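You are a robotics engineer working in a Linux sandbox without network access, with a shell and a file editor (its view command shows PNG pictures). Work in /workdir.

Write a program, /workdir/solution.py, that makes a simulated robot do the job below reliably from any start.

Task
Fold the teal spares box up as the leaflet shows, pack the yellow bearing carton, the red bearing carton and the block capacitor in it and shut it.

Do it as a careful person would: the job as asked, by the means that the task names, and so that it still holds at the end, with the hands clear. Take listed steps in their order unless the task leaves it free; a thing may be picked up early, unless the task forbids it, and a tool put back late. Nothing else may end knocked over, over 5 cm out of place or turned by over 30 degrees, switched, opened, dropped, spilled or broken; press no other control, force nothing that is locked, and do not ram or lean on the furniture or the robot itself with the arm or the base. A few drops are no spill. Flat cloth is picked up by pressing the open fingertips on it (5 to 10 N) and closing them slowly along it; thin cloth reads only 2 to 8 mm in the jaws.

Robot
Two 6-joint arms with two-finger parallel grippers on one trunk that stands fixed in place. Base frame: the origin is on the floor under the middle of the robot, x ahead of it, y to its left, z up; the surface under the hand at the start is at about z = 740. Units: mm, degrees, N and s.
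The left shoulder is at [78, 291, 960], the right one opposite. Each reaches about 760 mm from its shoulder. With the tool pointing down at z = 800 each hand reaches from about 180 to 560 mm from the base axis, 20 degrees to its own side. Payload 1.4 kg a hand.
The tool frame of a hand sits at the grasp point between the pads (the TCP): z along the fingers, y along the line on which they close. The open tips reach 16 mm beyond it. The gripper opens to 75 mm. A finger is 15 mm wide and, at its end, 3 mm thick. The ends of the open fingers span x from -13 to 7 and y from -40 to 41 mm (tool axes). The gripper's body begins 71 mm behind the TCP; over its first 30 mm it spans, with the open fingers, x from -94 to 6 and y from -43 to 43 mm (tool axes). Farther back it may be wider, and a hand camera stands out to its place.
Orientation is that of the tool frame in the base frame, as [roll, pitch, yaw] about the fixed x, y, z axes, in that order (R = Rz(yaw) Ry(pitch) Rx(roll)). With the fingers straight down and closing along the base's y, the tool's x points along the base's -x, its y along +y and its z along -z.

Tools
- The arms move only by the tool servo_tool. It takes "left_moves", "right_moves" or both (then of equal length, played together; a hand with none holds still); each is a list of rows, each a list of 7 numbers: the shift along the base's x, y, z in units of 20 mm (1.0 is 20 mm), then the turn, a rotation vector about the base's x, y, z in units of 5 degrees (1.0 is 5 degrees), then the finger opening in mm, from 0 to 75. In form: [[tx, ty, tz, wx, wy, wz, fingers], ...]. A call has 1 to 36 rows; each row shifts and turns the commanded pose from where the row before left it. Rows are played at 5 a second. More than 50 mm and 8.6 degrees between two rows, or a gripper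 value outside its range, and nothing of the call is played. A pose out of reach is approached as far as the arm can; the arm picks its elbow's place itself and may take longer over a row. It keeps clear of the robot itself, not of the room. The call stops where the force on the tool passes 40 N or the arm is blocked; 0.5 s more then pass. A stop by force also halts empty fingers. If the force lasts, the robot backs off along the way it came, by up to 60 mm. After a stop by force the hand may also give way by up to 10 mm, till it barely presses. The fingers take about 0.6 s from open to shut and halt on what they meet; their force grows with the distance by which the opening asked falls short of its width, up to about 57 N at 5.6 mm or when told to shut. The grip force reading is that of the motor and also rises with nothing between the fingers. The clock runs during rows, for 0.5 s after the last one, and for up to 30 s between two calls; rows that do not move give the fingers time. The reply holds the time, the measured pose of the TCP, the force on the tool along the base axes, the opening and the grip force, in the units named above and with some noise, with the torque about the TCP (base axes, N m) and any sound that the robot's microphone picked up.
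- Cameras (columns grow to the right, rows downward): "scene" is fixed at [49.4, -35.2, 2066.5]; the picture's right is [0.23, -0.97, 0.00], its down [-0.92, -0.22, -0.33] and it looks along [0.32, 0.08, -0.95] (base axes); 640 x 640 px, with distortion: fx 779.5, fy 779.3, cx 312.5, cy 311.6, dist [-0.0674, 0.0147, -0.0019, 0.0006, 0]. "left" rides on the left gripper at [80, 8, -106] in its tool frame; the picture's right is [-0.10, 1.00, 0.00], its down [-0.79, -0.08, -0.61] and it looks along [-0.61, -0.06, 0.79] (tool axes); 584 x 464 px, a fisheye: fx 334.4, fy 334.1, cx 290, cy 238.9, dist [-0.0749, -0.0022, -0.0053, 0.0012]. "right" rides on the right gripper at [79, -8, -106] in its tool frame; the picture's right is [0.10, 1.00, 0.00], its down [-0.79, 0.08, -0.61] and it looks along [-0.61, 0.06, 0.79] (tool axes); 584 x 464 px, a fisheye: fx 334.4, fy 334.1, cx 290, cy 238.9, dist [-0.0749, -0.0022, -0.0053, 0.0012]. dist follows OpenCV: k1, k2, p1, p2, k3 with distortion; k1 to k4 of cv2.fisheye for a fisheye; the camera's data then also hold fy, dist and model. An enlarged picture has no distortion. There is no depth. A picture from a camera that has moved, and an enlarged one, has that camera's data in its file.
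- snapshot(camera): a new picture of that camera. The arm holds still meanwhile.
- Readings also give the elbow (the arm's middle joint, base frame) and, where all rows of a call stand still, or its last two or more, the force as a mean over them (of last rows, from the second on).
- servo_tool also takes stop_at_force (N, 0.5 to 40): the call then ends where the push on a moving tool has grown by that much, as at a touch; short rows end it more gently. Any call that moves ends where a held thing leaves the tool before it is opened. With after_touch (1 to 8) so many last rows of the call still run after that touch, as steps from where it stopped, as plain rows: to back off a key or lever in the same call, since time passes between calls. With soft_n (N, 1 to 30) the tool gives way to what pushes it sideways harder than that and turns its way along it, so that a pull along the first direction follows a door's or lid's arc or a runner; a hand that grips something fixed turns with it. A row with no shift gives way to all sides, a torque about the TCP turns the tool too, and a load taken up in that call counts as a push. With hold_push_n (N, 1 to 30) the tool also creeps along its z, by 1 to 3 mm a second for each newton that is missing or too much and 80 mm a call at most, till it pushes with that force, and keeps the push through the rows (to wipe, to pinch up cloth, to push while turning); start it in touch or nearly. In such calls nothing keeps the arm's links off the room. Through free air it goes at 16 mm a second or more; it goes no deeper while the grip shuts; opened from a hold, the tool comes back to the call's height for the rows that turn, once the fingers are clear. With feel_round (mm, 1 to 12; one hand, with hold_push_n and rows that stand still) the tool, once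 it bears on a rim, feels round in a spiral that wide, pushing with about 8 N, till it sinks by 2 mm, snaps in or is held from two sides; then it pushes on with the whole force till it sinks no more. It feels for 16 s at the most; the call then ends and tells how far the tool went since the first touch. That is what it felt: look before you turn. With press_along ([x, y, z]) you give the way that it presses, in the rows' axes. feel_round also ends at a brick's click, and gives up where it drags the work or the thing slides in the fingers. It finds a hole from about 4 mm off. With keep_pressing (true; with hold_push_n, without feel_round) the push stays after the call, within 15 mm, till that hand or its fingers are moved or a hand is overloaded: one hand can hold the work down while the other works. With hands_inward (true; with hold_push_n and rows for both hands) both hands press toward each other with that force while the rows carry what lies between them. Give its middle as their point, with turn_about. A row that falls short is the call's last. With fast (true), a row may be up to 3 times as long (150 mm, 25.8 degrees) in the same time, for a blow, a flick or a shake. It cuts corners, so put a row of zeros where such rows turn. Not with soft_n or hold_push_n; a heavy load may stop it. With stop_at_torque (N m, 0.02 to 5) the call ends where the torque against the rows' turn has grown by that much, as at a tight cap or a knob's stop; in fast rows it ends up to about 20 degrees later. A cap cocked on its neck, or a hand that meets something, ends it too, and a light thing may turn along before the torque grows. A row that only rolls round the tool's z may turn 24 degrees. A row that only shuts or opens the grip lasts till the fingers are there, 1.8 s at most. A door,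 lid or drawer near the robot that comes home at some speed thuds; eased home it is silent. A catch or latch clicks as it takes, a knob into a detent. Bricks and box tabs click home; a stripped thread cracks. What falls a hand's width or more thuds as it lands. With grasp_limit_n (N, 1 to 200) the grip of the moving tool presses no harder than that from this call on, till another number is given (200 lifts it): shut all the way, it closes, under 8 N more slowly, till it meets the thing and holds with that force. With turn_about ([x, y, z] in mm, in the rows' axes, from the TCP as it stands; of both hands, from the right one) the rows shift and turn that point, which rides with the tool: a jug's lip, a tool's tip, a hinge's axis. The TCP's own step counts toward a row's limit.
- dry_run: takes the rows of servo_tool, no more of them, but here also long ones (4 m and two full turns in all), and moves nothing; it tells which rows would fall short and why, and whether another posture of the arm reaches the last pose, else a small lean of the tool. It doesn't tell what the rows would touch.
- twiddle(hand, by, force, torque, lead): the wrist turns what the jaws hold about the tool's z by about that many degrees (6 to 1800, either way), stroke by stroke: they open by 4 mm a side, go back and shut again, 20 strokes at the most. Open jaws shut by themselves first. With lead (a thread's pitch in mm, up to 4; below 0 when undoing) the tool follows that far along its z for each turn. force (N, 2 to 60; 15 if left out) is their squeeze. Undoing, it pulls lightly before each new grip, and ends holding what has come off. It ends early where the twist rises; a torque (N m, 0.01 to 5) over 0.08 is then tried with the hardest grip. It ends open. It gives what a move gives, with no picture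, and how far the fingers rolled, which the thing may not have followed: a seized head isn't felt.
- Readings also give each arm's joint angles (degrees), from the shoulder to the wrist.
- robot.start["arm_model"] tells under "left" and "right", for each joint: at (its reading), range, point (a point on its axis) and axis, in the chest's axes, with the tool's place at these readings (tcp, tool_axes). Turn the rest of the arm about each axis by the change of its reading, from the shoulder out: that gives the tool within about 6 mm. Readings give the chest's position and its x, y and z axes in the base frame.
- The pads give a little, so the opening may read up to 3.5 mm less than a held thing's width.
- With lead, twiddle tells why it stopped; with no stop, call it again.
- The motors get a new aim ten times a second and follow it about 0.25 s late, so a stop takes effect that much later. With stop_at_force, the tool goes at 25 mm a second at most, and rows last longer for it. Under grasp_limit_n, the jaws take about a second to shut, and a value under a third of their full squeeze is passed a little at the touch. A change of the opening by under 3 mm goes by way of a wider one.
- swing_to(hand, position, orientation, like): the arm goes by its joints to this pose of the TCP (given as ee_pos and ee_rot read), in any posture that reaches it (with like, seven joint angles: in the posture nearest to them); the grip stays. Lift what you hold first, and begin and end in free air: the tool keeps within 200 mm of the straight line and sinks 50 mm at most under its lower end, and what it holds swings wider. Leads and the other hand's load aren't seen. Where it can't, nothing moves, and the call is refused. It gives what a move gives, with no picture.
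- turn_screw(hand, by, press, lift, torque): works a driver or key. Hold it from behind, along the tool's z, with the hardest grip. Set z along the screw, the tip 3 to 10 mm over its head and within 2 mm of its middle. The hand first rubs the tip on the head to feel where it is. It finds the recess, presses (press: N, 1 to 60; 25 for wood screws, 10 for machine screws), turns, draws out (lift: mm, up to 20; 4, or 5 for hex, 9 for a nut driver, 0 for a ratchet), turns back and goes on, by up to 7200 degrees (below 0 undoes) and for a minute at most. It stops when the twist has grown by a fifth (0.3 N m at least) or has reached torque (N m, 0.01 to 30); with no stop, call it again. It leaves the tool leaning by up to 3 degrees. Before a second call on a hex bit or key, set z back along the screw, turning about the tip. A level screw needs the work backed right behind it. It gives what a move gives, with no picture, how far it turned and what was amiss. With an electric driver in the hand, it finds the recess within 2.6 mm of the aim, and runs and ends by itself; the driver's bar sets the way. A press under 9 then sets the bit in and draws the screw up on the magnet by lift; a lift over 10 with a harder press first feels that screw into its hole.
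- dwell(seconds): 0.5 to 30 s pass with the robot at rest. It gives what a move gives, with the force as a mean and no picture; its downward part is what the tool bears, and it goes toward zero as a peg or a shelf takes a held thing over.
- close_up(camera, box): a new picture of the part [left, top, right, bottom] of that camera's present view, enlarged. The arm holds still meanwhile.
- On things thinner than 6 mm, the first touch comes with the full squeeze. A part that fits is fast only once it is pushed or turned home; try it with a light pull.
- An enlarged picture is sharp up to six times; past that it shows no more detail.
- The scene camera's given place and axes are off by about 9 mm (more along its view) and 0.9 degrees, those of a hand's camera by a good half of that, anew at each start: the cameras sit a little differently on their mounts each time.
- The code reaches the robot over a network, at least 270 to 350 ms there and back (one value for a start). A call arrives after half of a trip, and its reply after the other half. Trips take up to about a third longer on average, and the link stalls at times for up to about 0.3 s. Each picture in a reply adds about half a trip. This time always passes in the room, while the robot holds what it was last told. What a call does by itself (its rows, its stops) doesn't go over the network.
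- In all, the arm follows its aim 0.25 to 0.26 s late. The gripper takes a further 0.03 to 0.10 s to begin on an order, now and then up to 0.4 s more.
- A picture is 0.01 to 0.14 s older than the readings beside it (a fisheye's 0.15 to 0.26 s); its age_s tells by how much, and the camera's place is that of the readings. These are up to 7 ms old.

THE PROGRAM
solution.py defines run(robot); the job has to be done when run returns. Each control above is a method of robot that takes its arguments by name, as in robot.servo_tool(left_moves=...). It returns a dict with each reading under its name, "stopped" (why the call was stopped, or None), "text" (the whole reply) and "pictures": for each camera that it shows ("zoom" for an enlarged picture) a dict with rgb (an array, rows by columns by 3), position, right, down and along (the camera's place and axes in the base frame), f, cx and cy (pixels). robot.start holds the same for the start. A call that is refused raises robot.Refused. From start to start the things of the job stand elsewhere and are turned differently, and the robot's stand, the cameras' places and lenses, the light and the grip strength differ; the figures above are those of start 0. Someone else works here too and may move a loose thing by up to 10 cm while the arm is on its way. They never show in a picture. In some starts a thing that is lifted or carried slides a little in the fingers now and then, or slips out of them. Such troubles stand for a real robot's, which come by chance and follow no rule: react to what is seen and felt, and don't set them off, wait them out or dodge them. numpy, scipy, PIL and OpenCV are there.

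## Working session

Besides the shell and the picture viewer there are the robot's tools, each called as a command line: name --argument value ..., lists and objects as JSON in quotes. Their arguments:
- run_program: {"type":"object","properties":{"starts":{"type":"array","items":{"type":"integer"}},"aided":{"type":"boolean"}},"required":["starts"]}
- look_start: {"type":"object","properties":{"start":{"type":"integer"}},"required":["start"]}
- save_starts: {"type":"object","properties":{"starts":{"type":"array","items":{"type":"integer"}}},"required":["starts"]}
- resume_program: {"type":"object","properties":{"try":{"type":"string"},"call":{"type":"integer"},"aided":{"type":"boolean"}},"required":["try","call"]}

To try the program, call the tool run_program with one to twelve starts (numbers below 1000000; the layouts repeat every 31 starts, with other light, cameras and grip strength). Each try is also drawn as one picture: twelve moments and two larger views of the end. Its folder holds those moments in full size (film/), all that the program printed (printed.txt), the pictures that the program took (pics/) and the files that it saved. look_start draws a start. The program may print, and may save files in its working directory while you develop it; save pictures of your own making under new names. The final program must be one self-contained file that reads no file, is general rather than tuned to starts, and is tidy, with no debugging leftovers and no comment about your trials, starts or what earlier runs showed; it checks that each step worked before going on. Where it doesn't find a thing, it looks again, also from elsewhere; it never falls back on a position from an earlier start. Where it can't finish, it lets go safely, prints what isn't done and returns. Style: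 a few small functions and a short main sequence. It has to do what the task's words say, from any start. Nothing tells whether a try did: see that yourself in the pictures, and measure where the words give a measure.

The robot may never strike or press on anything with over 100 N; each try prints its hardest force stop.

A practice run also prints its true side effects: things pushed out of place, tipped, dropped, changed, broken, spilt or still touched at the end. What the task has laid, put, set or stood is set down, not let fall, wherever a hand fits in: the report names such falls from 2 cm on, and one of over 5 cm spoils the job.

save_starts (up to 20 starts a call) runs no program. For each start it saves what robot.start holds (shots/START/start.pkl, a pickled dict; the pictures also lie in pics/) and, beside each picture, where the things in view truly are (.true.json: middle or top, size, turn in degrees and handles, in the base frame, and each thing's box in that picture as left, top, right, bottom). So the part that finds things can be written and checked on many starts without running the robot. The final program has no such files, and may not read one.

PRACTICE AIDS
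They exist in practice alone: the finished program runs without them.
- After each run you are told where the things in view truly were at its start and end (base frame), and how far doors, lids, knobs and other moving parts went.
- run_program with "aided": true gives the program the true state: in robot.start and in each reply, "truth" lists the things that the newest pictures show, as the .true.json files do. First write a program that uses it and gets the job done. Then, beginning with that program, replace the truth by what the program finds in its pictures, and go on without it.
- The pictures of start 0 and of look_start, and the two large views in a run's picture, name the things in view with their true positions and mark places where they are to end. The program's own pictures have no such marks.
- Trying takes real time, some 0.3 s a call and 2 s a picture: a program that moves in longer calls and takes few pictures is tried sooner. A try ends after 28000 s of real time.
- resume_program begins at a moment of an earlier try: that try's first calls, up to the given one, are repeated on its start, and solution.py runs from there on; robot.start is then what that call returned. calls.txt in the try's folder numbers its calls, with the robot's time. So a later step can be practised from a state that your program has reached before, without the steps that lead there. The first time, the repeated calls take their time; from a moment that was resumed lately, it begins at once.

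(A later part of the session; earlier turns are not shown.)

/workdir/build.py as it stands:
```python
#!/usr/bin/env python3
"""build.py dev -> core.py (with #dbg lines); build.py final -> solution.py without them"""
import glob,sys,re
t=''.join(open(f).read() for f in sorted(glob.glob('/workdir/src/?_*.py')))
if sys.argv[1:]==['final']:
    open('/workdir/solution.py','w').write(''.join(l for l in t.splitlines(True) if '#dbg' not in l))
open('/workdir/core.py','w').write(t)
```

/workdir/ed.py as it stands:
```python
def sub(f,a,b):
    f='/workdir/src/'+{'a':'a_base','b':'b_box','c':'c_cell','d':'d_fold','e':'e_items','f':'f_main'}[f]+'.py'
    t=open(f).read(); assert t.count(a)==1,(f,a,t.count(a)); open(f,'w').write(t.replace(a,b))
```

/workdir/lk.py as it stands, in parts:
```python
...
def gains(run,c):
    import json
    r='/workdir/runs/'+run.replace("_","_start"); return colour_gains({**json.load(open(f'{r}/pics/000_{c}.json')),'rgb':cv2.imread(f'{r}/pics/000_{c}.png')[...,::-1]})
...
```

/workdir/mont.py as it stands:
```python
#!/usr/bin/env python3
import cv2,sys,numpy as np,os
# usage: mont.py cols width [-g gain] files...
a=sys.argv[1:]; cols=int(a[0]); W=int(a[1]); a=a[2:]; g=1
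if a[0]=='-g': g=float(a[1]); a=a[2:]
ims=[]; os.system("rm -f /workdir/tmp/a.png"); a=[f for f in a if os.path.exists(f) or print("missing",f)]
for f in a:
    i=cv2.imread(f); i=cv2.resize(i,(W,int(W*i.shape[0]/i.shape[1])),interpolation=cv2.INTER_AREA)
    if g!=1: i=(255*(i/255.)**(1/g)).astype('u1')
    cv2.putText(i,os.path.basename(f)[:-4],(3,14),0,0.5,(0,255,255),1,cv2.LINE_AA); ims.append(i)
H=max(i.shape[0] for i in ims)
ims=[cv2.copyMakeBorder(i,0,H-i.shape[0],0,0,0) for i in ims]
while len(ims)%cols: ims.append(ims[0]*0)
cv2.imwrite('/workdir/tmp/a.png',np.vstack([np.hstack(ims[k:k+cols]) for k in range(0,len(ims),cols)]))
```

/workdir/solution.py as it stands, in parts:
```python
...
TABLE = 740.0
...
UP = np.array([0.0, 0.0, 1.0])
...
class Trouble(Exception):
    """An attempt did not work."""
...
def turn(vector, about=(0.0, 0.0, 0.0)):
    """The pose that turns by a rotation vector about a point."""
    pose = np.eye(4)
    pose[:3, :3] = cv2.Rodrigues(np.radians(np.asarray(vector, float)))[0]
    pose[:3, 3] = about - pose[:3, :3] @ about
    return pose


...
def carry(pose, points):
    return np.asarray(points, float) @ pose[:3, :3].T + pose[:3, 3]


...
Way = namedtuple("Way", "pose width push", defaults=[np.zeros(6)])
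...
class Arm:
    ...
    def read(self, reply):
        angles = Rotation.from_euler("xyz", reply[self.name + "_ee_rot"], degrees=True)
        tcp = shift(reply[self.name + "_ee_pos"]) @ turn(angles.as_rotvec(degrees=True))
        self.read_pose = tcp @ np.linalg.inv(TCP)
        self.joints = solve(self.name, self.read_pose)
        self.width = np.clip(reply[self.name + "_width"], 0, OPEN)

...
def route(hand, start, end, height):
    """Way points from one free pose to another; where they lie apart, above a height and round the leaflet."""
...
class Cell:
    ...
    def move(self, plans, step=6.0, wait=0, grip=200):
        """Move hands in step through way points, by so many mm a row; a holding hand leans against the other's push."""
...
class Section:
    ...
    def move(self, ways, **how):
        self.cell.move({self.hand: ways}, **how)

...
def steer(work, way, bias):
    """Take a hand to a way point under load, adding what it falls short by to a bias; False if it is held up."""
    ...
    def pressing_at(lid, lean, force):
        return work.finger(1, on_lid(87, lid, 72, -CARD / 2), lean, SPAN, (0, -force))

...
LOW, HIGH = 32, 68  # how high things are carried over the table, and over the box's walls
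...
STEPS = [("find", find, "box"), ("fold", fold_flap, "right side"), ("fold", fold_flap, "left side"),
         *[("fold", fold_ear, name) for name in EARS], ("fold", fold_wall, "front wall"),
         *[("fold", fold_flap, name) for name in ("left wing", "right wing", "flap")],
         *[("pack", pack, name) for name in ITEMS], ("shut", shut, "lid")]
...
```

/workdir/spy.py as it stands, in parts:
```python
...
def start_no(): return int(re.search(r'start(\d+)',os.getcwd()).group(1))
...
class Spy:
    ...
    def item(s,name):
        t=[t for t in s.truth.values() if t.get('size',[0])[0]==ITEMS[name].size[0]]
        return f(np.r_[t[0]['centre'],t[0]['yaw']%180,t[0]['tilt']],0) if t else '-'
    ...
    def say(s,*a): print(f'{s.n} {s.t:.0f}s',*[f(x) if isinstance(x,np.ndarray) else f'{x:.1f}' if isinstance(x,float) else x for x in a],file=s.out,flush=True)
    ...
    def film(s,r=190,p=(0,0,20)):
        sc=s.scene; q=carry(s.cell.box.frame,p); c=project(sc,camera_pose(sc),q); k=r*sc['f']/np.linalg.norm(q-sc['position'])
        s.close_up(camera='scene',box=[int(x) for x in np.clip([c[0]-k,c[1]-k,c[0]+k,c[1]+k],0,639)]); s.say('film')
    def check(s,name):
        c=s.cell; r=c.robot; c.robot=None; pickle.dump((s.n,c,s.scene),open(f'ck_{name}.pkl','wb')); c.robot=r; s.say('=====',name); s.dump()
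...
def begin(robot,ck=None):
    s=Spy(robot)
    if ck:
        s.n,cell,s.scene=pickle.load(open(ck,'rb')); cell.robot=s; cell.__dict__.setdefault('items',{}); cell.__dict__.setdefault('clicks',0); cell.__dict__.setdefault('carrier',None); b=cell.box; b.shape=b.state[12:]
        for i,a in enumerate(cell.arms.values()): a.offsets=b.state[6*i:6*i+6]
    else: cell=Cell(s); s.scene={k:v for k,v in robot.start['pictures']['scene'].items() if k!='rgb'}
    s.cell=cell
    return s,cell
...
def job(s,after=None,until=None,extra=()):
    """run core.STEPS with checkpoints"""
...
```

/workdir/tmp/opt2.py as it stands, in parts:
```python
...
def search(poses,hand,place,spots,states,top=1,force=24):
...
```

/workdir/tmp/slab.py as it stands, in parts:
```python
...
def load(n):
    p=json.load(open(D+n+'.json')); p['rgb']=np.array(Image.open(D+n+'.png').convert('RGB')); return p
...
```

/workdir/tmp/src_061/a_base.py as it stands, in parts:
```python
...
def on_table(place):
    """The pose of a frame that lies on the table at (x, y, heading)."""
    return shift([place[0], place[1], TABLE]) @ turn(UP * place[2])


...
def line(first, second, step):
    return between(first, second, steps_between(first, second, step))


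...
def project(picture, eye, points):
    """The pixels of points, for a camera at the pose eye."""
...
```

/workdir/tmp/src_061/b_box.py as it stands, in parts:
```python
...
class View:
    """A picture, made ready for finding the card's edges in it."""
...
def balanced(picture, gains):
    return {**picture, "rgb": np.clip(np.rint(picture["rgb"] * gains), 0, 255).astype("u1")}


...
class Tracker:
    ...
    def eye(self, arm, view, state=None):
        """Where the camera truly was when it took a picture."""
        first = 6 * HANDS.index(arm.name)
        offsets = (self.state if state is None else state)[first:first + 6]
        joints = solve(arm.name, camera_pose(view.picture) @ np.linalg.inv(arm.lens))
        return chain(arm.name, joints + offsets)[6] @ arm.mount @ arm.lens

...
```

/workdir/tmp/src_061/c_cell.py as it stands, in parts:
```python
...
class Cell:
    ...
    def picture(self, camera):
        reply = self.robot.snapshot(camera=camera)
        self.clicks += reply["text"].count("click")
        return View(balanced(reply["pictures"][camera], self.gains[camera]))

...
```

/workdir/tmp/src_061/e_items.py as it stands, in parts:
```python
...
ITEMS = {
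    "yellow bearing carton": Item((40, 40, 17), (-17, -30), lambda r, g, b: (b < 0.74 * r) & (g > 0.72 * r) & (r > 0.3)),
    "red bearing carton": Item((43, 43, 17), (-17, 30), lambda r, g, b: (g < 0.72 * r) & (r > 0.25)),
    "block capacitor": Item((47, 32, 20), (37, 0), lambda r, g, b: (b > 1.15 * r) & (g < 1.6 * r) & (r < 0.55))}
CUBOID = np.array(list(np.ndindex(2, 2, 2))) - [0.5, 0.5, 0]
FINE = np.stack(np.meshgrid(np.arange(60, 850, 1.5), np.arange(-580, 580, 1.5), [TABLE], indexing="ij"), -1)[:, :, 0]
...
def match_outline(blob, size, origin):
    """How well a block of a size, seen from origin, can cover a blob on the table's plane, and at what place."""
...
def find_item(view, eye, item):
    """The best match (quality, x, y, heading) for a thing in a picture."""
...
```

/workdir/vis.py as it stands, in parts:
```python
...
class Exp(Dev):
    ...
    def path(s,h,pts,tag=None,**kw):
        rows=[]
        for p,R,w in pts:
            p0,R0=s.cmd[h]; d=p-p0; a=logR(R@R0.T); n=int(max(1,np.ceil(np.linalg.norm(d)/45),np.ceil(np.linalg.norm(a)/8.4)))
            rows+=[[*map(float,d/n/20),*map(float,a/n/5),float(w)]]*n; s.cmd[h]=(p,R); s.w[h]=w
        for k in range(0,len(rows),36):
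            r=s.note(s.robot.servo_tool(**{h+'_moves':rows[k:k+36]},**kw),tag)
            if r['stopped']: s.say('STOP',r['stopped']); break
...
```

View /workdir/runs/061_start220/film.png

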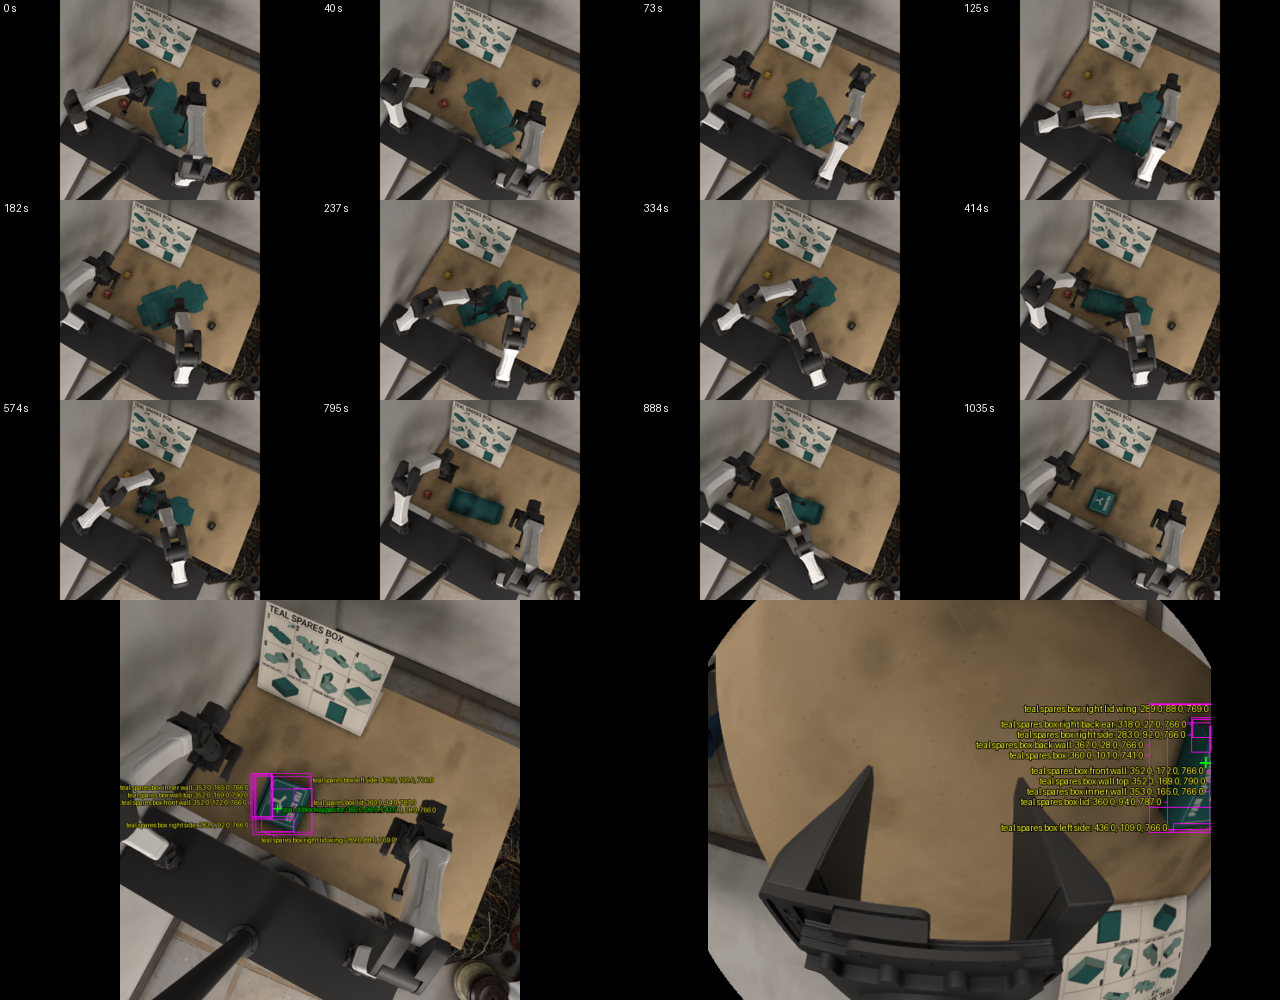

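```bash
cd /workdir; python3 - <<'E'
from ed import sub
sub('d','steer(work, pressing_at(92, 5, 2.5), np.zeros(3))','steer(work, pressing_at(91, 5, 2.5), np.zeros(3))')
E
./build.py; sed -n '/^def rim_points/,/^RIM_PANELS/p' src/b_box.py; cat > dev_drop.py <<'E'
import sys; sys.path.insert(0,'/workdir')
from spy import *
exec(open('/workdir/tmp/drops.py').read())
def run(robot):
    s,c=begin(robot,f'/workdir/runs/061_start{start_no()}/ck_flap.pkl')
    real=core.set_down
    def dropping(cell,name,hand,drop):
        todo=DROPS.get(name.split()[0])
        if not todo: return real(cell,name,hand,drop)
        u,v,yaw=todo.pop(0); arm=cell.arms[hand]; del cell.items[name]
        pose=turn(UP*yaw)@drop; pose[:3,3]=carry(cell.box.frame,(u,v,HIGH))
        cell.move({hand:route(hand,arm.way,Way(pose,0),TABLE+HIGH)},step=30,wait=1,grip=30)
        cell.move({hand:[Way(pose,60)]},wait=3); cell.carrier=None
        s.say('DROPPED',name,u,v,s.item(name))
        raise Trouble('induced')
    core.set_down=dropping
    for _,fn,n in STEPS[11:14]:
        try: fn(c,n)
        except (Trouble,Stuck) as e: s.say('GAVE UP',n,e)
        s.film(110); s.check(n.split()[0])
    if SHUT: job(s,after='block_capacitor')
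E
cat > tmp/drops.py <<'E'
DROPS={'yellow':[(-60,-10,10)],'red':[(-10,70,20)],'block':[(45,-48,30)]}; SHUT=False
E
cp dev_drop.py solution.py; sed -n 352,355p runs/061_start213/calls.txt
```

```text
def rim_points():
    """Points along the panels' edges: their panels, places and outward normals, and if the edge is a cut one."""
    rim = []
    for number, panel in enumerate(PANELS.values()):
        corners = np.c_[panel.outline, np.full(len(panel.outline), CARD / 2)]
        for first, second in zip(corners, np.roll(corners, -1, 0)):
            length = np.linalg.norm(second - first)
            along = (second - first) / length
            rim += [(number, first + along * far, np.cross(along, UP)) for far in np.arange(4, length - 3, 5)]
    numbers, points, normals = map(np.array, zip(*rim))
    return numbers, points, normals, panel_at(points + 0.8 * normals) < 0


RIM_PANELS, RIM_POINTS, RIM_NORMALS, RIM_CUT = rim_points()
352 742.7 s servo_tool
353 745.3 s servo_tool
354 745.6 s snapshot
355 752.1 s servo_tool
```

resume_program --try "061_start213" --call 353 --aided true

```text
start 213: the program ran to its end; ended at 1538 s after 412 calls; force stops 0; side effects: none; picture: runs/062_start213/film.png
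truly, at the start (base frame, mm): teal spares box middle [382.0, -102.0, 741.0], turned 172.0 degrees; bearing carton middle [483.0, 325.0, 748.0], turned 52.0 degrees; teal spares box inside top [381.0, -104.0, 743.0], turned 172.0 degrees; bearing carton middle [498.0, 165.0, 748.0], turned -72.0 degrees; block capacitor middle [584.0, -357.0, 750.0], turned -26.0 degrees; teal spares box back wall middle [368.0, -197.0, 741.0], turned to -0.0 degrees (shut 90.0, open 0.0); teal spares box right back ear middle [269.0, -182.0, 741.0], turned to 0.0 degrees (shut 90.0, open 0.0); teal spares box lid middle [355.0, -287.0, 741.0], turned to 0.0 degrees (shut 90.0, open 0.0); teal spares box right lid wing middle [266.0, -277.0, 741.0], turned to 0.0 degrees (shut 90.0, open 0.0); teal spares box inner wall middle [403.0, 46.0, 741.0], turned to 0.0 degrees (shut 90.0, open 0.0); teal spares box right front ear middle [296.0, 8.0, 741.0], turned to -0.0 degrees (shut 90.0, open 0.0); teal spares box wall top middle [399.0, 20.0, 741.0], turned to -0.0 degrees (shut 90.0, open 0.0); teal spares box right side middle [282.0, -88.0, 741.0], turned to -0.0 degrees (shut 90.0, open 0.0); teal spares box front wall middle [395.0, -7.0, 741.0], turned to -0.0 degrees (shut 90.0, open 0.0); teal spares box left back ear middle [468.0, -211.0, 741.0], turned to 0.0 degrees (shut 90.0, open 0.0); teal spares box left lid wing middle [444.0, -302.0, 741.0], turned to 0.0 degrees (shut 90.0, open 0.0)
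truly, at the end (base frame, mm): teal spares box middle [402.0, 50.0, 741.0], turned -126.0 degrees; bearing carton middle [346.0, 42.0, 763.0], turned 41.0 degrees; teal spares box inside top [404.0, 49.0, 743.0], turned -126.0 degrees; bearing carton middle [431.0, 112.0, 764.0], turned 172.0 degrees; block capacitor middle [247.0, -41.0, 750.0], turned 110.0 degrees; teal spares box right front ear middle [319.0, 52.0, 766.0], turned to 89.6 degrees (shut 90.0, open 0.0); teal spares box right side middle [357.0, -12.0, 766.0], turned to 89.4 degrees (shut 90.0, open 0.0); teal spares box wall top middle [347.0, 90.0, 790.0], turned to 89.6 degrees (shut 90.0, open 0.0); teal spares box front wall middle [344.0, 92.0, 766.0], turned to 89.4 degrees (shut 90.0, open 0.0); teal spares box inner wall middle [350.0, 88.0, 766.0], turned to 89.6 degrees (shut 90.0, open 0.0); teal spares box right back ear middle [429.0, -31.0, 766.0], turned to 88.4 degrees (shut 90.0, open 0.0); teal spares box left front ear middle [375.0, 128.0, 766.0], turned to 89.6 degrees (shut 90.0, open 0.0); teal spares box back wall middle [480.0, -7.0, 741.0], turned to 0.0 degrees (shut 90.0, open 0.0); teal spares box left side middle [448.0, 112.0, 766.0], turned to 89.6 degrees (shut 90.0, open 0.0); teal spares box left back ear middle [487.0, 49.0, 766.0], turned to 88.0 degrees (shut 90.0, open 0.0); teal spares box right lid wing middle [513.0, -119.0, 760.0], turned to 92.1 degrees (shut 90.0, open 0.0)
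truly, parts that move: teal spares box back wall turns from 90 (shut) to 0 (open) degrees: -0 at the start, -0.8 to 1.2 on the way, 0 at the end; teal spares box right back ear turns from 90 (shut) to 0 (open) degrees: 0 at the start, -17.8 to 155.4 on the way, 88.4 at the end; teal spares box lid turns from 90 (shut) to 0 (open) degrees: 0 at the start, -0.2 to 0.9 on the way, -0 at the end; teal spares box right lid wing turns from 90 (shut) to 0 (open) degrees: 0 at the start, 0 to 169.3 on the way, 92.1 at the end; teal spares box inner wall turns from 90 (shut) to 0 (open) degrees: 0 at the start, 0 to 110.1 on the way, 89.6 at the end; teal spares box right front ear turns from 90 (shut) to 0 (open) degrees: -0 at the start, -18.2 to 155.6 on the way, 89.6 at the end; teal spares box wall top turns from 90 (shut) to 0 (open) degrees: -0 at the start, -0.2 to 97.6 on the way, 89.6 at the end; teal spares box right side turns from 90 (shut) to 0 (open) degrees: -0 at the start, -0 to 142.6 on the way, 89.4 at the end
```

```bash
cd /workdir; ./build.py final; r=$(ls runs | tail -1); echo $r; grep -vE "   \. " runs/$r/out.txt | cut -c1-150 | head -90; ./mont.py 5 380 $(ls runs/$r/pics/*zoom*.png | head -15)
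```

```text
062_start213
354 0s move yellow bearing carton left 10 46.1 [322.7 103.8 747.3]
356 751s    spot yellow bearing carton left 95.2 [468.7 350.7 144.0] [483 325 748 52 0]
361 766s DROPPED yellow bearing carton -60 -10 [347 114 763 7 90]
361 766s TROUBLE induced (150, 0.0, [1])
362 766s film
364 768s    spot yellow bearing carton left 69.8 [349.1 110.6 126.0] [347 114 763 7 90]
365 768s    spot yellow bearing carton right 0 [0.0 0.0 0.0] [347 114 763 7 90]
367 774s    spot yellow bearing carton left 66.2 [345.6 119.0 42.0] [347 114 763 7 90]
369 776s    spot yellow bearing carton right 0 [0.0 0.0 0.0] [347 114 763 7 90]
371 779s    spot yellow bearing carton left 0 [0.0 0.0 0.0] [347 114 763 7 90]
373 782s    spot yellow bearing carton right 0 [0.0 0.0 0.0] [347 114 763 7 90]
375 785s    spot yellow bearing carton left 0 [0.0 0.0 0.0] [347 114 763 7 90]
377 788s    spot yellow bearing carton right 75.8 [352.0 151.6 147.0] [347 114 763 7 90]
377 788s AGAIN
377 788s move yellow bearing carton left 10 54.4 [322.7 103.8 747.3]
379 791s    spot yellow bearing carton left 74.2 [355.2 117.0 132.0] [347 114 763 7 90]
381 794s    spot yellow bearing carton left 0 [0.0 0.0 0.0] [347 114 763 7 90]
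383 796s    spot yellow bearing carton left 72.9 [351.1 117.7 24.0] [347 114 763 7 90]
388 807s look l 141 1.7 [31] [355.2 86.5 -85.9] off [3.6 0.7 -0.7 2.9 0.7 1.2] fw=89 wt=86 iw=94 flap=64 ls=89 lfe=90 lbe=88 lw=93 rs=89 rfe=90 rbe=88
393 816s    spot yellow bearing carton left 75.7 [319.7 97.5 153.0] [318 102 763 167 90]
394 816s film
394 816s ===== yellow
394 816s move red bearing carton left 10 50.5 [383.9 105.6 747.3]
396 821s    spot red bearing carton left 95.7 [364.8 332.8 6.0] [375 313 748 94 0]
401 835s DROPPED red bearing carton -10 70 [410 80 764 57 90]
401 835s TROUBLE induced (141, 1.7, [31])
402 835s film
404 837s    spot red bearing carton left 47.6 [417.1 77.9 147.0] [410 80 764 57 90]
405 837s    spot red bearing carton right 69.9 [421.4 122.4 66.0] [410 80 764 57 90]
407 842s    spot red bearing carton left 61.8 [418.7 85.9 141.0] [410 80 764 57 90]
409 844s    spot red bearing carton right 67.5 [421.4 120.3 156.0] [410 80 764 57 90]
411 847s    spot red bearing carton left 0 [0.0 0.0 0.0] [410 80 764 57 90]
413 850s    spot red bearing carton right 0 [0.0 0.0 0.0] [410 80 764 57 90]
415 853s    spot red bearing carton left 43.1 [415.5 101.1 147.0] [410 80 764 57 90]
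417 856s    spot red bearing carton right 73.5 [422.5 118.3 138.0] [410 80 764 57 90]
417 856s AGAIN
417 856s move red bearing carton left 10 53.8 [383.9 105.6 747.3]
419 859s    spot red bearing carton left 55.5 [423.7 80.0 141.0] [410 80 764 57 90]
421 862s    spot red bearing carton left 48.8 [421.9 81.0 57.0] [410 80 764 57 90]
422 862s    spot red bearing carton left 48.9 [422.0 81.1 147.0] [410 80 764 57 90]
423 862s    spot red bearing carton right 68.8 [423.6 122.5 66.0] [410 80 764 57 90]
425 867s    spot red bearing carton left 61.7 [418.6 86.2 54.0] [410 80 764 57 90]
427 869s    spot red bearing carton right 68.7 [421.3 120.0 156.0] [410 80 764 57 90]
429 872s    spot red bearing carton left 0 [0.0 0.0 0.0] [410 80 764 57 90]
431 875s    spot red bearing carton right 0 [0.0 0.0 0.0] [410 80 764 57 90]
433 878s    spot red bearing carton left 0 [0.0 0.0 0.0] [410 80 764 57 90]
435 881s    spot red bearing carton right 73.2 [422.4 119.1 138.0] [410 80 764 57 90]
439 894s TROUBLE the red bearing carton was not gripped (141, 1.7, [31])
440 894s film
441 898s AGAIN
441 898s move red bearing carton left 10 56.6 [383.9 105.6 747.3]
443 899s    spot red bearing carton left 0 [0.0 0.0 0.0] [420 95 764 129 90]
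445 902s    spot red bearing carton left 0 [0.0 0.0 0.0] [420 95 764 129 90]
446 902s    spot red bearing carton left 0 [0.0 0.0 0.0] [420 95 764 129 90]
447 902s    spot red bearing carton right 70.9 [431.6 135.7 78.0] [420 95 764 129 90]
450 909s    spot red bearing carton left 0 [0.0 0.0 0.0] [420 95 764 129 90]
452 911s    spot red bearing carton left 0 [0.0 0.0 0.0] [420 95 764 129 90]
453 911s    spot red bearing carton left 0 [0.0 0.0 0.0] [420 95 764 129 90]
454 911s    spot red bearing carton right 71.3 [432.0 135.5 57.0] [420 95 764 129 90]
457 918s    spot red bearing carton left 0 [0.0 0.0 0.0] [420 95 764 129 90]
459 920s    spot red bearing carton left 0 [0.0 0.0 0.0] [420 95 764 129 90]
460 920s    spot red bearing carton left 0 [0.0 0.0 0.0] [420 95 764 129 90]
461 920s    spot red bearing carton right 71.6 [431.9 135.6 57.0] [420 95 764 129 90]
465 935s TROUBLE the red bearing carton was not gripped (141, 1.7, [31])
466 935s film
467 938s AGAIN
467 938s move red bearing carton left 10 56.6 [383.9 105.6 747.3]
469 940s    spot red bearing carton left 0 [0.0 0.0 0.0] [431 112 764 3 90]
471 942s    spot red bearing carton left 0 [0.0 0.0 0.0] [431 112 764 3 90]
472 942s    spot red bearing carton left 0 [0.0 0.0 0.0] [431 112 764 3 90]
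473 942s    spot red bearing carton right 69.4 [442.0 154.2 168.0] [431 112 764 3 90]
475 947s    spot red bearing carton left 0 [0.0 0.0 0.0] [431 112 764 3 90]
477 949s    spot red bearing carton right 71.3 [441.2 153.2 78.0] [431 112 764 3 90]
480 954s    spot red bearing carton left 0 [0.0 0.0 0.0] [431 112 764 3 90]
482 957s    spot red bearing carton left 0 [0.0 0.0 0.0] [431 112 764 3 90]
483 957s    spot red bearing carton left 0 [0.0 0.0 0.0] [431 112 764 3 90]
484 957s    spot red bearing carton right 69.2 [443.2 154.2 57.0] [431 112 764 3 90]
486 961s    spot red bearing carton left 0 [0.0 0.0 0.0] [431 112 764 3 90]
488 963s    spot red bearing carton right 71.6 [440.3 153.5 57.0] [431 112 764 3 90]
491 969s    spot red bearing carton left 74.1 [438.4 138.7 36.0] [431 112 764 3 90]
493 974s    spot red bearing carton left 0 [0.0 0.0 0.0] [431 112 764 3 90]
495 976s    spot red bearing carton left 0 [0.0 0.0 0.0] [431 112 764 3 90]
496 976s    spot red bearing carton left 0 [0.0 0.0 0.0] [431 112 764 3 90]
497 976s    spot red bearing carton right 69.4 [441.9 154.9 78.0] [431 112 764 3 90]
499 982s    spot red bearing carton left 0 [0.0 0.0 0.0] [431 112 764 3 90]
501 983s    spot red bearing carton right 71.5 [442.3 151.0 57.0] [431 112 764 3 90]
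502 988s TROUBLE the red bearing carton was not gripped (141, 1.7, [31])
503 988s film
504 990s AGAIN
504 990s move red bearing carton left 10 41.1 [383.9 105.6 747.3]
```

View /workdir/tmp/a.png

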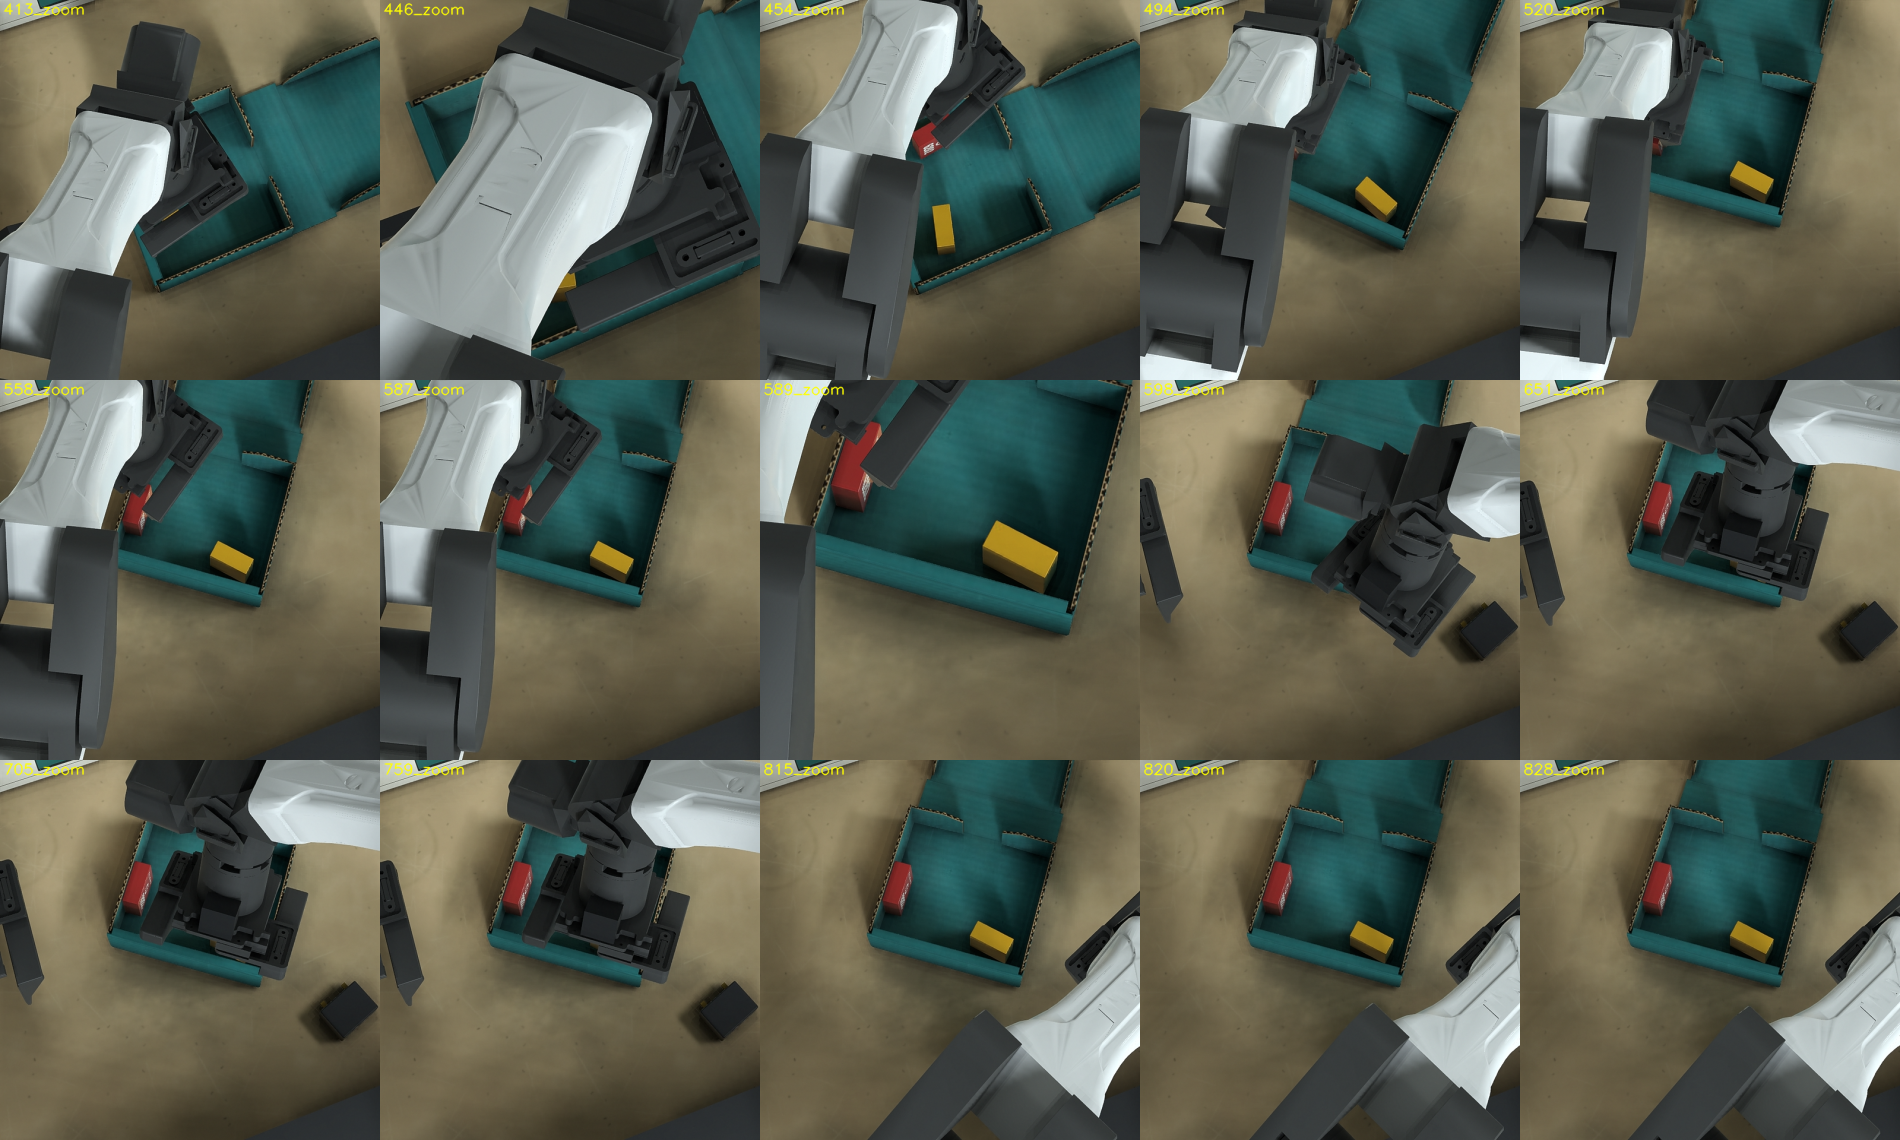

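```bash
cd /workdir; python3 - <<'E'
import re,glob
n=0;runs=0
for f in sorted(glob.glob('runs/0[3-6]*_start*/out.txt')):
    L=open(f).read().splitlines()
    if not any('===== yellow' in l for l in L) or '062' in f: continue
    runs+=1; last=-99
    for i,l in enumerate(L):
        if ' spot ' in l: last=i
        if 'held thing left' in l and '   . ' in l and i-last<8: print(f[5:17],L[i-1][:50],'->',l[:45],re.search(r'row \d+',l)[0])
print(runs)
E
ls runs/062_start213/pics | sed -n 1,30p | tr '\n' ' '
```

```text
042_start141 348 831s   . l[-51 215 4] e[2 1 -2] w42 box(358,83 -> 349 835s   . l[-32 123 67] e[-15 93 -1] w11 b row 13
051_start152 17 33s   . l[305 141 2] e[-0 1 -2] w42 box(424,-13 -> 18 35s   . l[361 167 32] e[-70 -36 -0] w9 box row 7
057_start172 334 734s   . l[-49 208 3] e[1 0 -3] w42 box(362,84 -> 335 736s   . l[-43 162 62] e[-26 132 -6] w23  row 8
061_start220 388 862s   . r[475 -6 4] e[-3 0 -1] w46 box(359,96 -> 389 865s   . r[398 -3 35] e[361 -3 -33] w17 b row 8
59
406_left.json 406_left.png 413_zoom.json 413_zoom.png 415_left.json 415_left.png 416_right.json 416_right.png 418_left.json 418_left.png 420_right.json 420_right.png 422_left.json 422_left.png 424_right.json 424_right.png 426_left.json 426_left.png 428_right.json 428_right.png 430_left.json 430_left.png 432_left.json 432_left.png 434_left.json 434_left.png 440_left.json 440_left.png 445_left.json 445_left.png 
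```

```bash
cd /workdir; python3 - <<'E'
from ed import sub
sub('e','''# A thing's size, its place on the box's floor and a test of its colour, given as shares of the table's.
''','''# A thing's size, its slot on the box's floor and a test of its colour, given as shares of the table's.
# Its place is x, y, its heading and the face that it lies on: 0 for flat, 1 or 2 for on edge.
''')
sub('e','''def centroid(outline):''','''def size_on(item, face):
    return np.roll(item.size, int(face))


def centroid(outline):''')
sub('e','''def find_item(view, eye, item):
    """The best match (quality, x, y, heading) for a thing in a picture."""
''','''def find_item(view, eye, item, fallen=False):
    """The best match for a thing in a picture, as a quality and a place; it lies print up unless it has fallen."""
''')
sub('e','''    matches = [(0, 0, 0, 0)]
''','''    matches = [(0, 0, 0, 0, 0)]
''')
sub('e','''            if backdrop[around].mean() > 0.55 and mask[inside > 0].mean() > 0.55 and bright > 1.6 * dark + min(dark, 10):
                matches.append(match_outline(FINE[hull[:, 0, 1], hull[:, 0, 0], :2].astype("f4"), item.size, eye[:3, 3]))
''','''            blank = bright <= 1.6 * dark + min(dark, 10)
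            if min(backdrop[around].mean(), mask[inside > 0].mean()) > 0.55 + 0.2 * blank and (fallen or not blank):
                blob = FINE[hull[:, 0, 1], hull[:, 0, 0], :2].astype("f4")
                for face in range(3 if fallen else 1):
                    quality, *place = match_outline(blob, size_on(item, face), eye[:3, 3])
                    matches.append((quality - 0.06 * (blank or face > 0), *place, face))
''')
sub('e','ITEMS[name])\n    cell.robot.say("   spot"','ITEMS[name], name in cell.fallen)\n    cell.robot.say("   spot"')
sub('e','return np.reshape([place for other, place in cell.items.items() if other != name], (-1, 3))','return np.reshape([place for other, place in cell.items.items() if other != name], (-1, 4))')
sub('c','''        self.items = {}
''','''        self.items = {}
        self.fallen = set()
''')
E
./build.py; cat > tmp/t11.py <<'E'
import sys,pickle,time,glob,json; sys.path.insert(0,'/workdir')
from spy import *
n,cell,_=pickle.load(open('/workdir/runs/061_start213/ck_flap.pkl','rb'))
ims=[]
for a in sys.argv[1:]:
    k,name=a.split(':'); name=[n for n in ITEMS if n.startswith(name)][0]
    fs=sorted(glob.glob(f'/workdir/runs/062_start213/pics/*t.json')); fn=min(fs,key=lambda x:abs(int(x.split('/')[-1][:3])-int(k))); h=fn.split('_')[-1][:-5]
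    p={**json.load(open(fn)),'rgb':cv2.imread(fn[:-4]+'png')[...,::-1]}; v=View(balanced(p,cell.gains[h])); eye=cell.box.eye(cell.arms[h],v)
    r=find_item(v,eye,ITEMS[name],True); print(fn[-14:],name[:6],f(np.r_[r[0]*100,r[1:]],0))
    im=(255*(v.picture['rgb'][...,::-1]/255)**.7).astype('u1').copy()
    if r[0]:
        px=project(p,eye,carry(on_table(r[1:]),CUBOID*size_on(ITEMS[name],r[4]))).astype(int)
        for i in range(8):
            for j in (1,2,4): cv2.line(im,tuple(px[i]),tuple(px[i^j]),(0,255,0))
    cv2.putText(im,f'{fn[-14:-5]} {name[:3]} {r[0]:.2f}',(4,20),0,.7,(255,255,255)); ims.append(cv2.resize(im,None,fx=.64,fy=.64,interpolation=cv2.INTER_AREA))
while len(ims)%5: ims.append(ims[0]*0)
cv2.imwrite('/workdir/tmp/a.png',np.vstack([np.hstack(ims[k:k+5]) for k in range(0,len(ims),5)]))
E
python3 tmp/t11.py 415:y 416:y 418:y 430:y 445:y 456:r 457:r 459:r 471:r 473:r 600:b 601:b 605:b 609:b 613:b; grep -E "DROPPED block" runs/062_start213/out.txt
```

```text
/415_left.json yellow [71 345 123 0 2]
416_right.json yellow [0 0 0 0 0]
/418_left.json yellow [66 346 119 42 0]
/430_left.json yellow [83 347 126 99 1]
/445_left.json yellow [88 317 109 81 1]
/456_left.json red be [86 411 92 12 1]
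457_right.json red be [85 411 101 12 1]
/459_left.json red be [88 403 101 12 1]
470_right.json red be [83 410 102 99 2]
/472_left.json red be [89 412 95 102 2]
/600_left.json block  [0 0 0 0 0]
601_right.json block  [82 243 -29 111 0]
605_right.json block  [78 250 -36 108 0]
609_right.json block  [0 0 0 0 0]
613_right.json block  [78 247 -31 108 0]
540 1054s DROPPED block capacitor 45 -48 [247 -41 750 110 180]
```

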